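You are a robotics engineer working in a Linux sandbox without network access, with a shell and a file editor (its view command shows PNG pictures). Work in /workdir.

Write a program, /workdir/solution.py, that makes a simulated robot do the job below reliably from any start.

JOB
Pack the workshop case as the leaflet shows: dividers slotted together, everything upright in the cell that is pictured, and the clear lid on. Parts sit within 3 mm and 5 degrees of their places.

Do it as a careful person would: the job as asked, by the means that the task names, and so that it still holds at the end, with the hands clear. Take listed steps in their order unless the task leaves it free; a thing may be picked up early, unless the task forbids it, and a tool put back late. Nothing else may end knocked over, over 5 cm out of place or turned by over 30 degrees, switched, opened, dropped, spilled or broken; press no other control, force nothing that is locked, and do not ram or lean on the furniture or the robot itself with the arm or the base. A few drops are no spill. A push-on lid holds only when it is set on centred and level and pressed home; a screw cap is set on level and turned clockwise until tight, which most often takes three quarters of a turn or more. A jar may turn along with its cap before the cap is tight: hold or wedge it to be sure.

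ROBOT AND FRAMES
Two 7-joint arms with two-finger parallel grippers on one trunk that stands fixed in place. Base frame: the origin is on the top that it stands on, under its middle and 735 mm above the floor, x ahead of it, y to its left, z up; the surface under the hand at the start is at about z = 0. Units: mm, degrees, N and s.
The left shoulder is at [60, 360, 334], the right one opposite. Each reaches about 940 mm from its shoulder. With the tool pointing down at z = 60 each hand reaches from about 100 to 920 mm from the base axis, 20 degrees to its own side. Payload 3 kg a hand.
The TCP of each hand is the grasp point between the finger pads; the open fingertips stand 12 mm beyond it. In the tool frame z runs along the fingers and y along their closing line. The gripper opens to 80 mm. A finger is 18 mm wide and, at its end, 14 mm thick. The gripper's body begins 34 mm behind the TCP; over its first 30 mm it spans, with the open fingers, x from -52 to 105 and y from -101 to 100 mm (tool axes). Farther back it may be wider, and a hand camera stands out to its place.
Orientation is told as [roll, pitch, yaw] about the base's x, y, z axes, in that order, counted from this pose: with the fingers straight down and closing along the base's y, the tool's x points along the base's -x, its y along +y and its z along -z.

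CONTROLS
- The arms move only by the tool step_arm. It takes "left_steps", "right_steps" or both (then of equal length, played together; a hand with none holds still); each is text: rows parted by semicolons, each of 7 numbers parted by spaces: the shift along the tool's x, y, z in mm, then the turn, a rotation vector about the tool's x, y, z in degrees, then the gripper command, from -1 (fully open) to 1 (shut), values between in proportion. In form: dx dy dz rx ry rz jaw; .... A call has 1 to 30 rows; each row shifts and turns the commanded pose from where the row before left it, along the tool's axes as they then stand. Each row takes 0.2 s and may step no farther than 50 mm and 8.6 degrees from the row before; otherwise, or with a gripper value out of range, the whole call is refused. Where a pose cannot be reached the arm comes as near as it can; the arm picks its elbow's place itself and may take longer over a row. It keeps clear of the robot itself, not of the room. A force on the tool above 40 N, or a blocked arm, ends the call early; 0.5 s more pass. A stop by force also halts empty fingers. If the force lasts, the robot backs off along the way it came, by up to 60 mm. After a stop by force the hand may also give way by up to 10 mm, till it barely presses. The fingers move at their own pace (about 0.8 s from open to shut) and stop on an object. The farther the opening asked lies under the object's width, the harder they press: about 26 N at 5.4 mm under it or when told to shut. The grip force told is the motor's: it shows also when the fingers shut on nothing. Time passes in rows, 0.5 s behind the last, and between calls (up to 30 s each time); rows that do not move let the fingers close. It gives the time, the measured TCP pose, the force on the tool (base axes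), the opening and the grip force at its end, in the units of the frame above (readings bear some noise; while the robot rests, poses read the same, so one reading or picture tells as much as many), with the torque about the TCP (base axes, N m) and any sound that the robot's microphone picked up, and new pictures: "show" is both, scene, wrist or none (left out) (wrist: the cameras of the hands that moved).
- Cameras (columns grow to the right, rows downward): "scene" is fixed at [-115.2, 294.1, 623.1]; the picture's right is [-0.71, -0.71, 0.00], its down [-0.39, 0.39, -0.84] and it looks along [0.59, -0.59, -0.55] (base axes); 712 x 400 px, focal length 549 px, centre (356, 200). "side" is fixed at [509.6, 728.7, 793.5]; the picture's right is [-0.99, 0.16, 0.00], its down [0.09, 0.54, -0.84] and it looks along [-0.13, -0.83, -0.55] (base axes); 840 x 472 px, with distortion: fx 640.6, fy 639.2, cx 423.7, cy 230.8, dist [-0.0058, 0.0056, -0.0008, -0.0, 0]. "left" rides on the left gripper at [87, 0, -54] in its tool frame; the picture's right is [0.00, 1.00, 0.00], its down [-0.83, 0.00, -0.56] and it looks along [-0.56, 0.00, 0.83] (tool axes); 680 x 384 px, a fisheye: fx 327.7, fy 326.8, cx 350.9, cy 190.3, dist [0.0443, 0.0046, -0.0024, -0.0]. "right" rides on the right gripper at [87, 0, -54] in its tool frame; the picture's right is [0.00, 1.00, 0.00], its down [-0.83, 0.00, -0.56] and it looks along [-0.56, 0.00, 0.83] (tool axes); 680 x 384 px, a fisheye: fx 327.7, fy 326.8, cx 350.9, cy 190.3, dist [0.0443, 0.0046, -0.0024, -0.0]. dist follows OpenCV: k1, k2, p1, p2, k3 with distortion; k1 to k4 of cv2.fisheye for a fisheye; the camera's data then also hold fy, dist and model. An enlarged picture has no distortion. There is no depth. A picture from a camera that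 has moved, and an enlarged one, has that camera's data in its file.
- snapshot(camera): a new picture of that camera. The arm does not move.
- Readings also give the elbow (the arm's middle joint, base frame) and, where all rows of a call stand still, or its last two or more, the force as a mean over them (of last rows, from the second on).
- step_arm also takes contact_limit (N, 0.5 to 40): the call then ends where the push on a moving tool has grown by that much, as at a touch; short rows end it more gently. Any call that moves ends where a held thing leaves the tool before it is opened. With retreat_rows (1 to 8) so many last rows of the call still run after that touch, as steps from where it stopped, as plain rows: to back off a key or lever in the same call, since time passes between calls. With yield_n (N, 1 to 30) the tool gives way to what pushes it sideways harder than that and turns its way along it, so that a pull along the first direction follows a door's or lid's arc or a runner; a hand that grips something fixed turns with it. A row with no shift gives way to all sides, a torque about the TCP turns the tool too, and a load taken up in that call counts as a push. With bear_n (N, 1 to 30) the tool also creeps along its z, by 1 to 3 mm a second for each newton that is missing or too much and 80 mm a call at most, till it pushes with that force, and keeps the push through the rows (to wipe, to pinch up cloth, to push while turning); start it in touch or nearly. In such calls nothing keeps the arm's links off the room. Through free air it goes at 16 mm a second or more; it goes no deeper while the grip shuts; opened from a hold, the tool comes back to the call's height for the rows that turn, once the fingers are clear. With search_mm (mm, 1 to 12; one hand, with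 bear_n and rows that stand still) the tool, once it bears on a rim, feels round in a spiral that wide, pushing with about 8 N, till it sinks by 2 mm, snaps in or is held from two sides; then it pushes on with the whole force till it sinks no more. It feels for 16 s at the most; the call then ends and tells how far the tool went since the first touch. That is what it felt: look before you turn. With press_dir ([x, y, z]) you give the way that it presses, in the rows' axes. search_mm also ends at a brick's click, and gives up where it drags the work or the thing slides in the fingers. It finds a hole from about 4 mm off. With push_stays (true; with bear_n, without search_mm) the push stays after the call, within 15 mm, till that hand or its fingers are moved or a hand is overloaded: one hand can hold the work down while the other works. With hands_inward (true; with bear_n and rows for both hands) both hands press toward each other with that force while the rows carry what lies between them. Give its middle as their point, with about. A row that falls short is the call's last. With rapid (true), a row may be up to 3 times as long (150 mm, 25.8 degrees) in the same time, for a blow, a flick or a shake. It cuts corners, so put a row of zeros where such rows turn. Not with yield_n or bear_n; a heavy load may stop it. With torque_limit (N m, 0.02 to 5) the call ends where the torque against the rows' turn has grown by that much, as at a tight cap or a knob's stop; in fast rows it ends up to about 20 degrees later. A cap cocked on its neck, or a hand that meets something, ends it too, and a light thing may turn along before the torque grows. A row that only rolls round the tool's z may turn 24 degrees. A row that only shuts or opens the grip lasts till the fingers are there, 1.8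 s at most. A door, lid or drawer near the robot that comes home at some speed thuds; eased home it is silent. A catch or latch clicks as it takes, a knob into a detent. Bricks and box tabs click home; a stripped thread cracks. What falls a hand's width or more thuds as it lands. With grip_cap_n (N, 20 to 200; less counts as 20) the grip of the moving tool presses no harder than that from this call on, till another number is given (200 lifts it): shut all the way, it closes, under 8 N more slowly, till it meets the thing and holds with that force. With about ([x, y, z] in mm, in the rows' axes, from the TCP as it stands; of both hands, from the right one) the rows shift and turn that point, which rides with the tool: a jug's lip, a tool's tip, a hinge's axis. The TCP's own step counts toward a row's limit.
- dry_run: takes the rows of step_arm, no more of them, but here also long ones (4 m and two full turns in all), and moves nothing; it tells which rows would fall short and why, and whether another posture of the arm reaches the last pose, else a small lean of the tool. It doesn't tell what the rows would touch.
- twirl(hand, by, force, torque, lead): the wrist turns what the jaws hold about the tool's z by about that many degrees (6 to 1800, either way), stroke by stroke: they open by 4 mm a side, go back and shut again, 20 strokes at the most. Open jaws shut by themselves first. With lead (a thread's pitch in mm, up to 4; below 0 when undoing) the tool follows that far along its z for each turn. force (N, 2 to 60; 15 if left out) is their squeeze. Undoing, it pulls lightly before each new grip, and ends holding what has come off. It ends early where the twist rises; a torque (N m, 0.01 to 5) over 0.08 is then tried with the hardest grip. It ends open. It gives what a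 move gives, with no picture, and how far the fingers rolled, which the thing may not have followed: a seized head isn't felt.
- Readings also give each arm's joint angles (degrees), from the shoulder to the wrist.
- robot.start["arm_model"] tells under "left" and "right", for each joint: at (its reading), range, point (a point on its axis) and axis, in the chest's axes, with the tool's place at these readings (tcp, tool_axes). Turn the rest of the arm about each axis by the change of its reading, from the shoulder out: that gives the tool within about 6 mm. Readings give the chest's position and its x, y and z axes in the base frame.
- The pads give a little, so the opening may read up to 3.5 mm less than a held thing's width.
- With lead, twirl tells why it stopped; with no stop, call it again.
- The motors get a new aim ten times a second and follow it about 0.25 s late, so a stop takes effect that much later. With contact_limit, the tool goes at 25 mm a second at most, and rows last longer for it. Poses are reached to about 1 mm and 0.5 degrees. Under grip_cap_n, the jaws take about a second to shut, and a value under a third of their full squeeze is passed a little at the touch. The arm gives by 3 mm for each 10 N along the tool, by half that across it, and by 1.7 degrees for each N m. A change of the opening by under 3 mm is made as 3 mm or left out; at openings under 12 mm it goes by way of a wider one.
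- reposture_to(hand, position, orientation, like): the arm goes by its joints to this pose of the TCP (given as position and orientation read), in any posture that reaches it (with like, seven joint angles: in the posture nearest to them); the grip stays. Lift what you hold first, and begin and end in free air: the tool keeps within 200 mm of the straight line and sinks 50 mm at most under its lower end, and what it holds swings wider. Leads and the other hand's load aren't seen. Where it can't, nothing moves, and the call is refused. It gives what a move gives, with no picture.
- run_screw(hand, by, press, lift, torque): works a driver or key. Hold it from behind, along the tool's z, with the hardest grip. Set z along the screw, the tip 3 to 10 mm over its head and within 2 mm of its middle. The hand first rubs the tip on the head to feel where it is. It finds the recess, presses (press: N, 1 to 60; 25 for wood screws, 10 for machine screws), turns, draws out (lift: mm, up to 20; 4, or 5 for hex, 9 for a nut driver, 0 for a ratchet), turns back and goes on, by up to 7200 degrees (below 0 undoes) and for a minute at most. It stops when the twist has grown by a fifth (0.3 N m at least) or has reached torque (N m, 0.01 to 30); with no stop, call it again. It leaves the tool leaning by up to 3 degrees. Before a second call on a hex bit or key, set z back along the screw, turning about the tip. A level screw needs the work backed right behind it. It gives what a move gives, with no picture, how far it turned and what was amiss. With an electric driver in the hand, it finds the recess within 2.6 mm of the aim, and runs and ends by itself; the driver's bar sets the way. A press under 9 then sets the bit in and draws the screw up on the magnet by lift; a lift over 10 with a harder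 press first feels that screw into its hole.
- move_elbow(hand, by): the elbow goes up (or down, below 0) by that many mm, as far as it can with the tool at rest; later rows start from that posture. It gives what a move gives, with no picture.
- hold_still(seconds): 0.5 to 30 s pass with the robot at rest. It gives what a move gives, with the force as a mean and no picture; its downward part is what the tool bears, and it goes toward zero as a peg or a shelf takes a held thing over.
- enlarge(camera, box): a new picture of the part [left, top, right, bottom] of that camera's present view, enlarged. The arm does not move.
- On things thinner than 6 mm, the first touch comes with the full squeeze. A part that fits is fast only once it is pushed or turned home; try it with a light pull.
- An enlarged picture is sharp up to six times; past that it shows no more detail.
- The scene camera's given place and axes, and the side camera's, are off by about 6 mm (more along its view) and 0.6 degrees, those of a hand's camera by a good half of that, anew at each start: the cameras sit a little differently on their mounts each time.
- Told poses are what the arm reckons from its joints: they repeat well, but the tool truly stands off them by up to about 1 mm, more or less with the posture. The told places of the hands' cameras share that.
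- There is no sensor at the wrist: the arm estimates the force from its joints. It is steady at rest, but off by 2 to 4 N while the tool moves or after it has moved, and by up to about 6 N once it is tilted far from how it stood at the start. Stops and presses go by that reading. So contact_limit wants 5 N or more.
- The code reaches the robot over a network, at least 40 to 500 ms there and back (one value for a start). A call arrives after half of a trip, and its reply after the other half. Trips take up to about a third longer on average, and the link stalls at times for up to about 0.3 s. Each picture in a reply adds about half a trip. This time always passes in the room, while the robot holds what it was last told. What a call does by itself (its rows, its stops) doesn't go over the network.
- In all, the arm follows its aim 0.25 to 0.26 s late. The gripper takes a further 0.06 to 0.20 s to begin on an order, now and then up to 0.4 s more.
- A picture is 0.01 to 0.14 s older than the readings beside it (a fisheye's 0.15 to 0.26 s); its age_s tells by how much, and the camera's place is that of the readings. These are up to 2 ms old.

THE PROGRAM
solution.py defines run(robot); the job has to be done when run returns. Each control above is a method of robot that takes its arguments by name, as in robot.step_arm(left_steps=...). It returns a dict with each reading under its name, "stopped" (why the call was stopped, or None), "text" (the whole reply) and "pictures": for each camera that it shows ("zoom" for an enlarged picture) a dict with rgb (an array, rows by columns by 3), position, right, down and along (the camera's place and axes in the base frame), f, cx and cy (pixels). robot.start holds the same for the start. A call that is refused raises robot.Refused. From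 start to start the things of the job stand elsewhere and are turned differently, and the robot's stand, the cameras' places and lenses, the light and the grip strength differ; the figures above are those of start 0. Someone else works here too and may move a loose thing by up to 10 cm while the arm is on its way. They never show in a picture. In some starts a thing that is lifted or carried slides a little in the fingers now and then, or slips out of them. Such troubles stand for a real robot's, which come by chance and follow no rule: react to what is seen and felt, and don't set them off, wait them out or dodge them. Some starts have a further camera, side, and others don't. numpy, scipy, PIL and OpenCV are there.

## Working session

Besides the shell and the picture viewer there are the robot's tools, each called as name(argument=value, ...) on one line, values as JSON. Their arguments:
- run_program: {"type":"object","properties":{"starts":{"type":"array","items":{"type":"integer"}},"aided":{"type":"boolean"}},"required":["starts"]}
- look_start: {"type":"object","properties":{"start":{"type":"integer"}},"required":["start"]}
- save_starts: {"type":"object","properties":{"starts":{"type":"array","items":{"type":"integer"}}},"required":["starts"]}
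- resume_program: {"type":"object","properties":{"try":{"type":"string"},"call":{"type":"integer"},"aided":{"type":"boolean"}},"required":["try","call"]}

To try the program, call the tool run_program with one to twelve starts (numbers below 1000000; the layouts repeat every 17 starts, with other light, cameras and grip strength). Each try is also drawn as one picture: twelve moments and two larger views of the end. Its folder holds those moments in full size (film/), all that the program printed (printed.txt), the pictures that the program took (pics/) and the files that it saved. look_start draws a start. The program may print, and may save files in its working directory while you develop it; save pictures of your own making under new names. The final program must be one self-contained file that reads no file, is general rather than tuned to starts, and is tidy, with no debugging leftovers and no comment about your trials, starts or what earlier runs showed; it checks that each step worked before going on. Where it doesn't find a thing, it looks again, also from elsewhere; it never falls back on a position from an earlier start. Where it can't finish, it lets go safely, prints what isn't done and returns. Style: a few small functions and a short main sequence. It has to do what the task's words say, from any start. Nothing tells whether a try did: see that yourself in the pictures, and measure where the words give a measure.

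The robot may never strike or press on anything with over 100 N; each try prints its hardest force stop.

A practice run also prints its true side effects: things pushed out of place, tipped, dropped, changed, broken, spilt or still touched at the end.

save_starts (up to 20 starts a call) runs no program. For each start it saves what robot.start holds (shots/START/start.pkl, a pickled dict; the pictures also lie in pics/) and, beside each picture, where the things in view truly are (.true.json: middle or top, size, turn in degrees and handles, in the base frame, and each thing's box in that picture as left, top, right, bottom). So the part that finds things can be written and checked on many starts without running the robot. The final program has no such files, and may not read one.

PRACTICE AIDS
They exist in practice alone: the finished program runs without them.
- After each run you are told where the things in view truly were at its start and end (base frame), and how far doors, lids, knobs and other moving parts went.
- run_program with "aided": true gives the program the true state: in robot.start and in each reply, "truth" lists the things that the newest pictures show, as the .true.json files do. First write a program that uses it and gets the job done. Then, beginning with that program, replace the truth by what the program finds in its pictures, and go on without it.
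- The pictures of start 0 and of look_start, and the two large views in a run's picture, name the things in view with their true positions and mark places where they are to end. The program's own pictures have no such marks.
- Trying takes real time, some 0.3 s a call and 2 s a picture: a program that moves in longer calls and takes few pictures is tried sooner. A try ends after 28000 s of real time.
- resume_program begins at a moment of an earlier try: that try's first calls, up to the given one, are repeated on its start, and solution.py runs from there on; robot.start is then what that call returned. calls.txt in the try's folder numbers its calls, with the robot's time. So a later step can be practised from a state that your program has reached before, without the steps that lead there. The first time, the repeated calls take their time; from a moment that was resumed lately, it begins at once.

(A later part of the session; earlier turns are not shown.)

run_program(starts=[510,511,512,513,514,515,516,517,518,519,520,521], aided=false)

```text
start 510: the program ran to its end; ended at 642 s after 450 calls; force stops 0; side effects: none; picture: runs/049_start510/film.png
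truly, at the start (base frame, mm): workshop case middle [307.0, -370.0, 25.0], turned -90.0 degrees; long divider middle [402.0, -205.0, 22.0], turned 0.0 degrees; short divider middle [457.0, -155.0, 22.0], turned 0.0 degrees; short divider middle [457.0, -105.0, 22.0], turned 0.0 degrees; short divider middle [322.0, -155.0, 22.0], turned 0.0 degrees; pink note cube middle [492.0, -550.0, 31.0], turned -90.0 degrees; yellow note cube middle [327.0, -632.0, 31.0], turned -90.0 degrees; green note cube middle [242.0, -550.0, 31.0], turned -90.0 degrees; blue note cube middle [492.0, -632.0, 31.0], turned -90.0 degrees; pin tub middle [409.0, -632.0, 31.0], turned -90.0 degrees; timer middle [327.0, -550.0, 28.0], turned -90.0 degrees; magnet tub middle [232.0, -102.0, 31.0], turned -90.0 degrees; red sticker roll middle [409.0, -550.0, 19.0], turned -90.0 degrees; green sticker roll middle [242.0, -632.0, 19.0], turned -90.0 degrees; clear lid middle [467.0, -370.0, 37.0], turned -90.0 degrees; blue ink cartridge middle [487.0, 15.0, 60.0], turned -90.0 degrees
truly, at the end (base frame, mm): workshop case middle [305.0, -370.0, 25.0], turned -90.0 degrees; long divider middle [305.0, -370.0, 28.0], turned -90.0 degrees; short divider middle [306.0, -369.0, 28.0], turned 0.0 degrees; short divider middle [305.0, -425.0, 28.0], turned 0.0 degrees; short divider middle [306.0, -313.0, 28.0], turned 0.0 degrees; pink note cube middle [333.0, -285.0, 37.0], turned -90.0 degrees; yellow note cube middle [333.0, -342.0, 37.0], turned -90.0 degrees; green note cube middle [332.0, -398.0, 37.0], turned -91.0 degrees; blue note cube middle [332.0, -455.0, 37.0], turned 0.0 degrees; pin tub middle [277.0, -286.0, 37.0], turned -120.0 degrees; timer middle [277.0, -341.0, 34.0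], turned -90.0 degrees; magnet tub middle [277.0, -454.0, 37.0], turned -95.0 degrees; red sticker roll middle [278.0, -396.0, 25.0], turned -92.0 degrees; green sticker roll middle [277.0, -397.0, 47.0], turned -103.0 degrees; clear lid middle [305.0, -369.0, 63.0], turned -90.0 degrees; red barrel middle [487.0, 265.0, 55.0], turned -90.0 degrees
The case is packed and its lid is on.

start 511: the program ran to its end; ended at 834 s after 480 calls; force stops 0; side effects: none; picture: runs/049_start511/film.png
truly, at the start (base frame, mm): workshop case middle [250.0, -363.0, 25.0], turned -89.0 degrees; long divider middle [343.0, -197.0, 22.0], turned 1.0 degrees; short divider middle [397.0, -146.0, 22.0], turned 1.0 degrees; short divider middle [396.0, -96.0, 22.0], turned 1.0 degrees; short divider middle [262.0, -148.0, 22.0], turned 1.0 degrees; pink note cube middle [437.0, -541.0, 31.0], turned -89.0 degrees; yellow note cube middle [273.0, -625.0, 31.0], turned -89.0 degrees; green note cube middle [187.0, -544.0, 31.0], turned -89.0 degrees; blue note cube middle [438.0, -623.0, 31.0], turned -89.0 degrees; pin tub middle [355.0, -624.0, 31.0], turned -89.0 degrees; timer middle [272.0, -543.0, 28.0], turned -89.0 degrees; magnet tub middle [171.0, -96.0, 31.0], turned -89.0 degrees; red sticker roll middle [354.0, -542.0, 19.0], turned -89.0 degrees; green sticker roll middle [188.0, -626.0, 19.0], turned -89.0 degrees; clear lid middle [410.0, -361.0, 37.0], turned -89.0 degrees; blue ink cartridge middle [487.0, 15.0, 60.0], turned -90.0 degrees
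truly, at the end (base frame, mm): workshop case middle [273.0, -384.0, 25.0], turned -90.0 degrees; long divider middle [273.0, -384.0, 28.0], turned -90.0 degrees; short divider middle [273.0, -384.0, 28.0], turned 0.0 degrees; short divider middle [274.0, -440.0, 28.0], turned 0.0 degrees; short divider middle [273.0, -328.0, 28.0], turned 0.0 degrees; pink note cube middle [300.0, -299.0, 37.0], turned -90.0 degrees; yellow note cube middle [302.0, -357.0, 37.0], turned 180.0 degrees; green note cube middle [301.0, -412.0, 37.0], turned -90.0 degrees; blue note cube middle [303.0, -468.0, 37.0], turned 90.0 degrees; pin tub middle [244.0, -299.0, 37.0], turned -119.0 degrees; timer middle [244.0, -355.0, 34.0], turned -89.0 degrees; magnet tub middle [246.0, -469.0, 37.0], turned -94.0 degrees; red sticker roll middle [244.0, -411.0, 25.0], turned -90.0 degrees; green sticker roll middle [245.0, -410.0, 47.0], turned -89.0 degrees; clear lid middle [273.0, -383.0, 63.0], turned -90.0 degrees; red barrel middle [487.0, 265.0, 55.0], turned -90.0 degrees
the case is not where it was looked for
The case is packed and its lid is on.

start 512: the program ran to its end; ended at 831 s after 454 calls; force stops 0; side effects: none; picture: runs/049_start512/film.png
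truly, at the start (base frame, mm): workshop case middle [287.0, -369.0, 25.0], turned -89.0 degrees; long divider middle [379.0, -203.0, 22.0], turned 1.0 degrees; short divider middle [433.0, -152.0, 22.0], turned 1.0 degrees; short divider middle [432.0, -102.0, 22.0], turned 1.0 degrees; short divider middle [298.0, -154.0, 22.0], turned 1.0 degrees; pink note cube middle [475.0, -546.0, 31.0], turned -89.0 degrees; yellow note cube middle [312.0, -631.0, 31.0], turned -89.0 degrees; green note cube middle [225.0, -550.0, 31.0], turned -89.0 degrees; blue note cube middle [477.0, -628.0, 31.0], turned -89.0 degrees; pin tub middle [394.0, -629.0, 31.0], turned -89.0 degrees; timer middle [310.0, -549.0, 28.0], turned -89.0 degrees; magnet tub middle [207.0, -103.0, 31.0], turned -89.0 degrees; red sticker roll middle [392.0, -547.0, 19.0], turned -89.0 degrees; green sticker roll middle [227.0, -632.0, 19.0], turned -89.0 degrees; clear lid middle [447.0, -366.0, 37.0], turned -89.0 degrees; blue ink cartridge middle [487.0, 15.0, 60.0], turned -90.0 degrees
truly, at the end (base frame, mm): workshop case middle [286.0, -371.0, 25.0], turned -89.0 degrees; long divider middle [286.0, -371.0, 28.0], turned -89.0 degrees; short divider middle [286.0, -315.0, 28.0], turned 1.0 degrees; short divider middle [287.0, -427.0, 28.0], turned 1.0 degrees; short divider middle [287.0, -371.0, 28.0], turned 1.0 degrees; pink note cube middle [314.0, -286.0, 37.0], turned -89.0 degrees; yellow note cube middle [314.0, -343.0, 37.0], turned -179.0 degrees; green note cube middle [314.0, -399.0, 37.0], turned -89.0 degrees; blue note cube middle [315.0, -455.0, 37.0], turned 91.0 degrees; pin tub middle [257.0, -286.0, 37.0], turned -134.0 degrees; timer middle [258.0, -343.0,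 34.0], turned -89.0 degrees; magnet tub middle [258.0, -454.0, 37.0], turned -89.0 degrees; red sticker roll middle [259.0, -400.0, 25.0], turned -88.0 degrees; green sticker roll middle [258.0, -399.0, 47.0], turned -82.0 degrees; clear lid middle [286.0, -371.0, 63.0], turned -89.0 degrees; red barrel middle [487.0, 265.0, 55.0], turned -90.0 degrees
The case is packed and its lid is on.

start 513: the program ran to its end; ended at 877 s after 556 calls; force stops 0; side effects: none; picture: runs/049_start513/film.png
truly, at the start (base frame, mm): workshop case middle [298.0, -374.0, 25.0], turned -88.0 degrees; long divider middle [389.0, -207.0, 22.0], turned 2.0 degrees; short divider middle [442.0, -155.0, 22.0], turned 2.0 degrees; short divider middle [441.0, -105.0, 22.0], turned 2.0 degrees; short divider middle [307.0, -159.0, 22.0], turned 2.0 degrees; pink note cube middle [488.0, -549.0, 31.0], turned -88.0 degrees; yellow note cube middle [326.0, -636.0, 31.0], turned -88.0 degrees; green note cube middle [238.0, -556.0, 31.0], turned -88.0 degrees; blue note cube middle [490.0, -631.0, 31.0], turned -88.0 degrees; pin tub middle [407.0, -633.0, 31.0], turned -88.0 degrees; timer middle [323.0, -554.0, 28.0], turned -88.0 degrees; magnet tub middle [216.0, -109.0, 31.0], turned -88.0 degrees; red sticker roll middle [405.0, -551.0, 19.0], turned -88.0 degrees; green sticker roll middle [241.0, -638.0, 19.0], turned -88.0 degrees; clear lid middle [458.0, -370.0, 37.0], turned -88.0 degrees; blue ink cartridge middle [487.0, 15.0, 60.0], turned -90.0 degrees
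truly, at the end (base frame, mm): workshop case middle [297.0, -376.0, 25.0], turned -89.0 degrees; long divider middle [297.0, -375.0, 28.0], turned -89.0 degrees; short divider middle [298.0, -376.0, 28.0], turned 1.0 degrees; short divider middle [299.0, -432.0, 28.0], turned 1.0 degrees; short divider middle [297.0, -319.0, 28.0], turned 1.0 degrees; pink note cube middle [323.0, -292.0, 37.0], turned -89.0 degrees; yellow note cube middle [325.0, -347.0, 37.0], turned -179.0 degrees; green note cube middle [327.0, -403.0, 37.0], turned -89.0 degrees; blue note cube middle [328.0, -460.0, 37.0], turned 0.0 degrees; pin tub middle [267.0, -291.0, 37.0], turned -118.0 degrees; timer middle [268.0, -348.0, 34.0], turned -89.0 degrees; magnet tub middle [270.0, -460.0, 37.0], turned -83.0 degrees; red sticker roll middle [270.0, -405.0, 25.0], turned -88.0 degrees; green sticker roll middle [270.0, -404.0, 47.0], turned -106.0 degrees; clear lid middle [297.0, -376.0, 63.0], turned -89.0 degrees; red barrel middle [487.0, 265.0, 55.0], turned -90.0 degrees
the long divider has left the hand
the pink cube has left the hand
The case is packed and its lid is on.

start 514: the program ran to its end; ended at 1327 s after 612 calls; force stops 0; side effects: none; picture: runs/049_start514/film.png
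truly, at the start (base frame, mm): workshop case middle [263.0, -375.0, 25.0], turned -88.0 degrees; long divider middle [353.0, -207.0, 22.0], turned 2.0 degrees; short divider middle [407.0, -156.0, 22.0], turned 2.0 degrees; short divider middle [406.0, -106.0, 22.0], turned 2.0 degrees; short divider middle [272.0, -160.0, 22.0], turned 2.0 degrees; pink note cube middle [453.0, -550.0, 31.0], turned -88.0 degrees; yellow note cube middle [291.0, -636.0, 31.0], turned -88.0 degrees; green note cube middle [204.0, -557.0, 31.0], turned -88.0 degrees; blue note cube middle [456.0, -631.0, 31.0], turned -88.0 degrees; pin tub middle [373.0, -634.0, 31.0], turned -88.0 degrees; timer middle [289.0, -554.0, 28.0], turned -88.0 degrees; magnet tub middle [181.0, -109.0, 31.0], turned -88.0 degrees; red sticker roll middle [370.0, -552.0, 19.0], turned -88.0 degrees; green sticker roll middle [206.0, -639.0, 19.0], turned -88.0 degrees; clear lid middle [423.0, -370.0, 37.0], turned -88.0 degrees; blue ink cartridge middle [487.0, 15.0, 60.0], turned -90.0 degrees
truly, at the end (base frame, mm): workshop case middle [241.0, -343.0, 25.0], turned -88.0 degrees; long divider middle [353.0, -207.0, 22.0], turned 2.0 degrees; short divider middle [407.0, -156.0, 22.0], turned 2.0 degrees; short divider middle [406.0, -106.0, 22.0], turned 2.0 degrees; short divider middle [272.0, -160.0, 22.0], turned 2.0 degrees; pink note cube middle [453.0, -550.0, 31.0], turned -88.0 degrees; yellow note cube middle [291.0, -636.0, 31.0], turned -88.0 degrees; green note cube middle [204.0, -557.0, 31.0], turned -88.0 degrees; blue note cube middle [456.0, -632.0, 31.0], turned -88.0 degrees; pin tub middle [373.0, -634.0, 31.0], turned -88.0 degrees; timer middle [289.0, -554.0, 28.0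], turned -88.0 degrees; magnet tub middle [181.0, -112.0, 31.0], turned -85.0 degrees; red sticker roll middle [372.0, -555.0, 19.0], turned -119.0 degrees; green sticker roll middle [206.0, -639.0, 19.0], turned -88.0 degrees; clear lid middle [423.0, -371.0, 37.0], turned -89.0 degrees; red barrel middle [487.0, 265.0, 55.0], turned -90.0 degrees
the case is not where it was looked for
the lid has left the hand
something is in the way where the magnet tub was to stand
the magnet tub has left the hand
Not packed: long divider, short divider, short divider, short divider, pink cube, yellow cube, green cube, blue cube, pin tub, timer, red roll, magnet tub, green roll, lid

start 515: the program ran to its end; ended at 791 s after 455 calls; force stops 0; side effects: none; picture: runs/049_start515/film.png
truly, at the start (base frame, mm): workshop case middle [290.0, -374.0, 25.0], turned -89.0 degrees; long divider middle [382.0, -208.0, 22.0], turned 1.0 degrees; short divider middle [436.0, -157.0, 22.0], turned 1.0 degrees; short divider middle [435.0, -107.0, 22.0], turned 1.0 degrees; short divider middle [301.0, -159.0, 22.0], turned 1.0 degrees; pink note cube middle [478.0, -551.0, 31.0], turned -89.0 degrees; yellow note cube middle [315.0, -636.0, 31.0], turned -89.0 degrees; green note cube middle [228.0, -556.0, 31.0], turned -89.0 degrees; blue note cube middle [480.0, -633.0, 31.0], turned -89.0 degrees; pin tub middle [397.0, -635.0, 31.0], turned -89.0 degrees; timer middle [313.0, -554.0, 28.0], turned -89.0 degrees; magnet tub middle [210.0, -108.0, 31.0], turned -89.0 degrees; red sticker roll middle [395.0, -553.0, 19.0], turned -89.0 degrees; green sticker roll middle [230.0, -638.0, 19.0], turned -89.0 degrees; clear lid middle [450.0, -372.0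, 37.0], turned -89.0 degrees; blue ink cartridge middle [487.0, 15.0, 60.0], turned -90.0 degrees
truly, at the end (base frame, mm): workshop case middle [289.0, -374.0, 25.0], turned -89.0 degrees; long divider middle [289.0, -374.0, 28.0], turned -89.0 degrees; short divider middle [289.0, -374.0, 28.0], turned 1.0 degrees; short divider middle [290.0, -430.0, 28.0], turned 1.0 degrees; short divider middle [288.0, -318.0, 28.0], turned 1.0 degrees; pink note cube middle [315.0, -290.0, 37.0], turned -89.0 degrees; yellow note cube middle [316.0, -345.0, 37.0], turned -179.0 degrees; green note cube middle [318.0, -401.0, 37.0], turned -89.0 degrees; blue note cube middle [319.0, -457.0, 37.0], turned 91.0 degrees; pin tub middle [259.0, -290.0, 37.0], turned -118.0 degrees; timer middle [260.0, -347.0, 34.0], turned -89.0 degrees; magnet tub middle [262.0, -459.0, 37.0], turned -88.0 degrees; red sticker roll middle [262.0, -403.0, 25.0], turned -88.0 degrees; green sticker roll middle [262.0, -402.0, 47.0], turned -104.0 degrees; clear lid middle [289.0, -374.0, 63.0], turned -89.0 degrees; red barrel middle [487.0, 265.0, 55.0], turned -90.0 degrees
The case is packed and its lid is on.

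start 516: the program ran to its end; ended at 1003 s after 550 calls; force stops 0; side effects: none; picture: runs/049_start516/film.png
truly, at the start (base frame, mm): workshop case middle [307.0, -370.0, 25.0], turned -90.0 degrees; long divider middle [402.0, -205.0, 22.0], turned 0.0 degrees; short divider middle [457.0, -155.0, 22.0], turned 0.0 degrees; short divider middle [457.0, -105.0, 22.0], turned 0.0 degrees; short divider middle [322.0, -155.0, 22.0], turned 0.0 degrees; pink note cube middle [492.0, -550.0, 31.0], turned -90.0 degrees; yellow note cube middle [327.0, -632.0, 31.0], turned -90.0 degrees; green note cube middle [242.0, -550.0, 31.0], turned -90.0 degrees; blue note cube middle [492.0, -632.0, 31.0], turned -90.0 degrees; pin tub middle [409.0, -632.0, 31.0], turned -90.0 degrees; timer middle [327.0, -550.0, 28.0], turned -90.0 degrees; magnet tub middle [232.0, -102.0, 31.0], turned -90.0 degrees; red sticker roll middle [409.0, -550.0, 19.0], turned -90.0 degrees; green sticker roll middle [242.0, -632.0, 19.0], turned -90.0 degrees; clear lid middle [467.0, -370.0, 37.0], turned -90.0 degrees; green work board middle [367.0, -370.0, 9.0], turned -90.0 degrees
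truly, at the end (base frame, mm): workshop case middle [304.0, -368.0, 25.0], turned -90.0 degrees; long divider middle [304.0, -368.0, 28.0], turned -89.0 degrees; short divider middle [304.0, -368.0, 28.0], turned 0.0 degrees; short divider middle [305.0, -424.0, 28.0], turned 0.0 degrees; short divider middle [304.0, -311.0, 28.0], turned 0.0 degrees; pink note cube middle [332.0, -282.0, 37.0], turned -89.0 degrees; yellow note cube middle [332.0, -339.0, 37.0], turned -90.0 degrees; green note cube middle [331.0, -396.0, 37.0], turned -89.0 degrees; blue note cube middle [332.0, -452.0, 37.0], turned 1.0 degrees; pin tub middle [274.0, -284.0, 37.0], turned -136.0 degrees; timer middle [275.0, -340.0, 34.0], turned -90.0 degrees; magnet tub middle [275.0, -452.0, 37.0], turned -93.0 degrees; red sticker roll middle [276.0, -396.0, 25.0], turned -75.0 degrees; green sticker roll middle [277.0, -396.0, 47.0], turned -128.0 degrees; clear lid middle [303.0, -367.0, 63.0], turned 90.0 degrees; red barrel middle [487.0, 265.0, 55.0], turned -90.0 degrees
the green cube has left the hand
the lid is not where it was looked for
The case is packed and its lid is on.

start 517: the program ran to its end; ended at 665 s after 452 calls; force stops 0; side effects: none; picture: runs/049_start517/film.png
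truly, at the start (base frame, mm): workshop case middle [307.0, -370.0, 25.0], turned -90.0 degrees; long divider middle [402.0, -205.0, 22.0], turned 0.0 degrees; short divider middle [457.0, -155.0, 22.0], turned 0.0 degrees; short divider middle [457.0, -105.0, 22.0], turned 0.0 degrees; short divider middle [322.0, -155.0, 22.0], turned 0.0 degrees; pink note cube middle [492.0, -550.0, 31.0], turned -90.0 degrees; yellow note cube middle [327.0, -632.0, 31.0], turned -90.0 degrees; green note cube middle [242.0, -550.0, 31.0], turned -90.0 degrees; blue note cube middle [492.0, -632.0, 31.0], turned -90.0 degrees; pin tub middle [409.0, -632.0, 31.0], turned -90.0 degrees; timer middle [327.0, -550.0, 28.0], turned -90.0 degrees; magnet tub middle [232.0, -102.0, 31.0], turned -90.0 degrees; red sticker roll middle [409.0, -550.0, 19.0], turned -90.0 degrees; green sticker roll middle [242.0, -632.0, 19.0], turned -90.0 degrees; clear lid middle [467.0, -370.0, 37.0], turned -90.0 degrees; blue ink cartridge middle [487.0, 15.0, 60.0], turned -90.0 degrees
truly, at the end (base frame, mm): workshop case middle [306.0, -371.0, 25.0], turned -90.0 degrees; long divider middle [306.0, -371.0, 28.0], turned -90.0 degrees; short divider middle [306.0, -370.0, 28.0], turned 0.0 degrees; short divider middle [306.0, -427.0, 28.0], turned 0.0 degrees; short divider middle [307.0, -314.0, 28.0], turned 0.0 degrees; pink note cube middle [334.0, -286.0, 37.0], turned -91.0 degrees; yellow note cube middle [335.0, -344.0, 37.0], turned -90.0 degrees; green note cube middle [334.0, -399.0, 37.0], turned -91.0 degrees; blue note cube middle [334.0, -456.0, 37.0], turned 0.0 degrees; pin tub middle [279.0, -286.0, 37.0], turned -150.0 degrees; timer middle [278.0, -342.0, 34.0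], turned -90.0 degrees; magnet tub middle [277.0, -454.0, 37.0], turned -87.0 degrees; red sticker roll middle [279.0, -399.0, 25.0], turned -90.0 degrees; green sticker roll middle [278.0, -399.0, 47.0], turned -122.0 degrees; clear lid middle [306.0, -371.0, 63.0], turned -90.0 degrees; red barrel middle [487.0, 265.0, 55.0], turned -90.0 degrees
The case is packed and its lid is on.

start 518: the program ran to its end; ended at 671 s after 452 calls; force stops 0; side effects: none; picture: runs/049_start518/film.png
truly, at the start (base frame, mm): workshop case middle [307.0, -370.0, 25.0], turned -90.0 degrees; long divider middle [402.0, -205.0, 22.0], turned 0.0 degrees; short divider middle [457.0, -155.0, 22.0], turned 0.0 degrees; short divider middle [457.0, -105.0, 22.0], turned 0.0 degrees; short divider middle [322.0, -155.0, 22.0], turned 0.0 degrees; pink note cube middle [492.0, -550.0, 31.0], turned -90.0 degrees; yellow note cube middle [327.0, -632.0, 31.0], turned -90.0 degrees; green note cube middle [242.0, -550.0, 31.0], turned -90.0 degrees; blue note cube middle [492.0, -632.0, 31.0], turned -90.0 degrees; pin tub middle [409.0, -632.0, 31.0], turned -90.0 degrees; timer middle [327.0, -550.0, 28.0], turned -90.0 degrees; magnet tub middle [232.0, -102.0, 31.0], turned -90.0 degrees; red sticker roll middle [409.0, -550.0, 19.0], turned -90.0 degrees; green sticker roll middle [242.0, -632.0, 19.0], turned -90.0 degrees; clear lid middle [467.0, -370.0, 37.0], turned -90.0 degrees; blue ink cartridge middle [487.0, 15.0, 60.0], turned -90.0 degrees
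truly, at the end (base frame, mm): workshop case middle [305.0, -371.0, 25.0], turned -90.0 degrees; long divider middle [305.0, -371.0, 28.0], turned -90.0 degrees; short divider middle [306.0, -315.0, 28.0], turned 0.0 degrees; short divider middle [305.0, -371.0, 28.0], turned 0.0 degrees; short divider middle [306.0, -427.0, 28.0], turned 0.0 degrees; pink note cube middle [333.0, -287.0, 37.0], turned -90.0 degrees; yellow note cube middle [333.0, -343.0, 37.0], turned -90.0 degrees; green note cube middle [334.0, -399.0, 37.0], turned -90.0 degrees; blue note cube middle [333.0, -455.0, 37.0], turned 0.0 degrees; pin tub middle [277.0, -287.0, 37.0], turned -115.0 degrees; timer middle [277.0, -343.0, 34.0], turned -90.0 degrees; magnet tub middle [276.0, -454.0, 37.0], turned -89.0 degrees; red sticker roll middle [277.0, -399.0, 25.0], turned -90.0 degrees; green sticker roll middle [278.0, -399.0, 47.0], turned -123.0 degrees; clear lid middle [305.0, -371.0, 63.0], turned -90.0 degrees; red barrel middle [487.0, 265.0, 55.0], turned -90.0 degrees
The case is packed and its lid is on.

start 519: the program ran to its end; ended at 638 s after 451 calls; force stops 0; side effects: none; picture: runs/049_start519/film.png
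truly, at the start (base frame, mm): workshop case middle [307.0, -370.0, 25.0], turned -90.0 degrees; long divider middle [402.0, -205.0, 22.0], turned 0.0 degrees; short divider middle [457.0, -155.0, 22.0], turned 0.0 degrees; short divider middle [457.0, -105.0, 22.0], turned 0.0 degrees; short divider middle [322.0, -155.0, 22.0], turned 0.0 degrees; pink note cube middle [492.0, -550.0, 31.0], turned -90.0 degrees; yellow note cube middle [327.0, -632.0, 31.0], turned -90.0 degrees; green note cube middle [242.0, -550.0, 31.0], turned -90.0 degrees; blue note cube middle [492.0, -632.0, 31.0], turned -90.0 degrees; pin tub middle [409.0, -632.0, 31.0], turned -90.0 degrees; timer middle [327.0, -550.0, 28.0], turned -90.0 degrees; magnet tub middle [232.0, -102.0, 31.0], turned -90.0 degrees; red sticker roll middle [409.0, -550.0, 19.0], turned -90.0 degrees; green sticker roll middle [242.0, -632.0, 19.0], turned -90.0 degrees; clear lid middle [467.0, -370.0, 37.0], turned -90.0 degrees; blue ink cartridge middle [487.0, 15.0, 60.0], turned -90.0 degrees
truly, at the end (base frame, mm): workshop case middle [307.0, -371.0, 25.0], turned -90.0 degrees; long divider middle [307.0, -371.0, 28.0], turned -90.0 degrees; short divider middle [307.0, -371.0, 28.0], turned 0.0 degrees; short divider middle [306.0, -427.0, 28.0], turned 0.0 degrees; short divider middle [307.0, -315.0, 28.0], turned -1.0 degrees; pink note cube middle [335.0, -288.0, 37.0], turned -92.0 degrees; yellow note cube middle [334.0, -342.0, 37.0], turned -92.0 degrees; green note cube middle [335.0, -400.0, 37.0], turned -92.0 degrees; blue note cube middle [333.0, -455.0, 37.0], turned 0.0 degrees; pin tub middle [280.0, -285.0, 37.0], turned -121.0 degrees; timer middle [279.0, -341.0, 34.0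], turned -91.0 degrees; magnet tub middle [277.0, -454.0, 37.0], turned -86.0 degrees; red sticker roll middle [278.0, -400.0, 25.0], turned -89.0 degrees; green sticker roll middle [278.0, -399.0, 47.0], turned -118.0 degrees; clear lid middle [307.0, -371.0, 63.0], turned -90.0 degrees; red barrel middle [487.0, 265.0, 55.0], turned -90.0 degrees
The case is packed and its lid is on.

start 520: the program ran to its end; ended at 818 s after 572 calls; force stops 0; side effects: none; picture: runs/049_start520/film.png
truly, at the start (base frame, mm): workshop case middle [307.0, -370.0, 25.0], turned -90.0 degrees; long divider middle [402.0, -205.0, 22.0], turned 0.0 degrees; short divider middle [457.0, -155.0, 22.0], turned 0.0 degrees; short divider middle [457.0, -105.0, 22.0], turned 0.0 degrees; short divider middle [322.0, -155.0, 22.0], turned 0.0 degrees; pink note cube middle [492.0, -550.0, 31.0], turned -90.0 degrees; yellow note cube middle [327.0, -632.0, 31.0], turned -90.0 degrees; green note cube middle [242.0, -550.0, 31.0], turned -90.0 degrees; blue note cube middle [492.0, -632.0, 31.0], turned -90.0 degrees; pin tub middle [409.0, -632.0, 31.0], turned -90.0 degrees; timer middle [327.0, -550.0, 28.0], turned -90.0 degrees; magnet tub middle [232.0, -102.0, 31.0], turned -90.0 degrees; red sticker roll middle [409.0, -550.0, 19.0], turned -90.0 degrees; green sticker roll middle [242.0, -632.0, 19.0], turned -90.0 degrees; clear lid middle [467.0, -370.0, 37.0], turned -90.0 degrees; blue ink cartridge middle [487.0, 15.0, 60.0], turned -90.0 degrees
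truly, at the end (base frame, mm): workshop case middle [303.0, -374.0, 25.0], turned -90.0 degrees; long divider middle [303.0, -373.0, 28.0], turned -90.0 degrees; short divider middle [303.0, -318.0, 28.0], turned 0.0 degrees; short divider middle [303.0, -430.0, 28.0], turned 0.0 degrees; short divider middle [303.0, -374.0, 28.0], turned 0.0 degrees; pink note cube middle [332.0, -288.0, 37.0], turned -90.0 degrees; yellow note cube middle [331.0, -345.0, 37.0], turned -90.0 degrees; green note cube middle [331.0, -401.0, 37.0], turned -90.0 degrees; blue note cube middle [329.0, -458.0, 37.0], turned 0.0 degrees; pin tub middle [276.0, -289.0, 37.0], turned -118.0 degrees; timer middle [274.0, -345.0, 34.0], turned -90.0 degrees; magnet tub middle [273.0, -457.0, 37.0], turned -86.0 degrees; red sticker roll middle [276.0, -402.0, 25.0], turned -93.0 degrees; green sticker roll middle [275.0, -402.0, 47.0], turned -123.0 degrees; clear lid middle [303.0, -374.0, 63.0], turned -90.0 degrees; red barrel middle [487.0, 265.0, 55.0], turned -90.0 degrees
the right arm did not get where it should: stopped in row 2 (right hand): the held thing left the tool; the commanded pose is now the measured one
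the pin tub has left the hand
the magnet tub stands 2.1 mm off the middle of its cell
The case is packed and its lid is on.

start 521: the program ran to its end; ended at 673 s after 453 calls; force stops 0; side effects: none; picture: runs/049_start521/film.png
truly, at the start (base frame, mm): workshop case middle [307.0, -370.0, 25.0], turned -90.0 degrees; long divider middle [402.0, -205.0, 22.0], turned 0.0 degrees; short divider middle [457.0, -155.0, 22.0], turned 0.0 degrees; short divider middle [457.0, -105.0, 22.0], turned 0.0 degrees; short divider middle [322.0, -155.0, 22.0], turned 0.0 degrees; pink note cube middle [492.0, -550.0, 31.0], turned -90.0 degrees; yellow note cube middle [327.0, -632.0, 31.0], turned -90.0 degrees; green note cube middle [242.0, -550.0, 31.0], turned -90.0 degrees; blue note cube middle [492.0, -632.0, 31.0], turned -90.0 degrees; pin tub middle [409.0, -632.0, 31.0], turned -90.0 degrees; timer middle [327.0, -550.0, 28.0], turned -90.0 degrees; magnet tub middle [232.0, -102.0, 31.0], turned -90.0 degrees; red sticker roll middle [409.0, -550.0, 19.0], turned -90.0 degrees; green sticker roll middle [242.0, -632.0, 19.0], turned -90.0 degrees; clear lid middle [467.0, -370.0, 37.0], turned -90.0 degrees; blue ink cartridge middle [487.0, 15.0, 60.0], turned -90.0 degrees
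truly, at the end (base frame, mm): workshop case middle [304.0, -371.0, 25.0], turned -90.0 degrees; long divider middle [304.0, -371.0, 28.0], turned -90.0 degrees; short divider middle [304.0, -371.0, 28.0], turned 0.0 degrees; short divider middle [304.0, -427.0, 28.0], turned 0.0 degrees; short divider middle [305.0, -315.0, 28.0], turned 0.0 degrees; pink note cube middle [332.0, -287.0, 37.0], turned -90.0 degrees; yellow note cube middle [332.0, -343.0, 37.0], turned -90.0 degrees; green note cube middle [331.0, -399.0, 37.0], turned -90.0 degrees; blue note cube middle [331.0, -454.0, 37.0], turned 0.0 degrees; pin tub middle [276.0, -286.0, 37.0], turned -150.0 degrees; timer middle [275.0, -343.0, 34.0], turned -90.0 degrees; magnet tub middle [274.0, -455.0, 37.0], turned -90.0 degrees; red sticker roll middle [276.0, -399.0, 25.0], turned -90.0 degrees; green sticker roll middle [276.0, -399.0, 47.0], turned -124.0 degrees; clear lid middle [304.0, -371.0, 63.0], turned -90.0 degrees; red barrel middle [487.0, 265.0, 55.0], turned -90.0 degrees
The case is packed and its lid is on.
```

```bash
cd /workdir && ls && ls runs | tail -20 && ls runs/049_start514 && cat runs/049_start514/printed.txt | head -80
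```

```text
__pycache__
body.py
cs.py
d1.py
drops.py
ed.py
fitdev.py
h1.py
h10.py
h11.py
h12.py
h13.py
h14.py
h2.py
h3.py
h4.py
h5.py
h6.py
h7.py
h8.py
h9.py
he0.npy
k2.py
kin.py
la.sh
lg.sh
lib.py
lq.sh
m1.py
m2.py
m3.py
m4.py
m5.py
m6.py
m7.py
mc.py
mk.sh
mont.py
ortho.py
ov.py
pics
refit.py
runs
shots
sizes.py
slips.py
solution.py
src
src_v1
src_v2
src_v3
src_v4
src_v5
src_v6
st1.py
start0
strip.py
summ.py
t1.py
t2.py
t3.py
t4.py
tb.sh
tort.sh
v
047_start430
047_start443
048_start425
048_start426
048_start427
048_start428
048_start429
048_start430
049_start510
049_start511
049_start512
049_start513
049_start514
049_start515
049_start516
049_start517
049_start518
049_start519
049_start520
049_start521
calls.txt
film
film.png
pics
printed.txt
solution.py
the case is not where it was looked for
the lid has left the hand
something is in the way where the magnet tub was to stand
the magnet tub has left the hand
Not packed: long divider, short divider, short divider, short divider, pink cube, yellow cube, green cube, blue cube, pin tub, timer, red roll, magnet tub, green roll, lid
```

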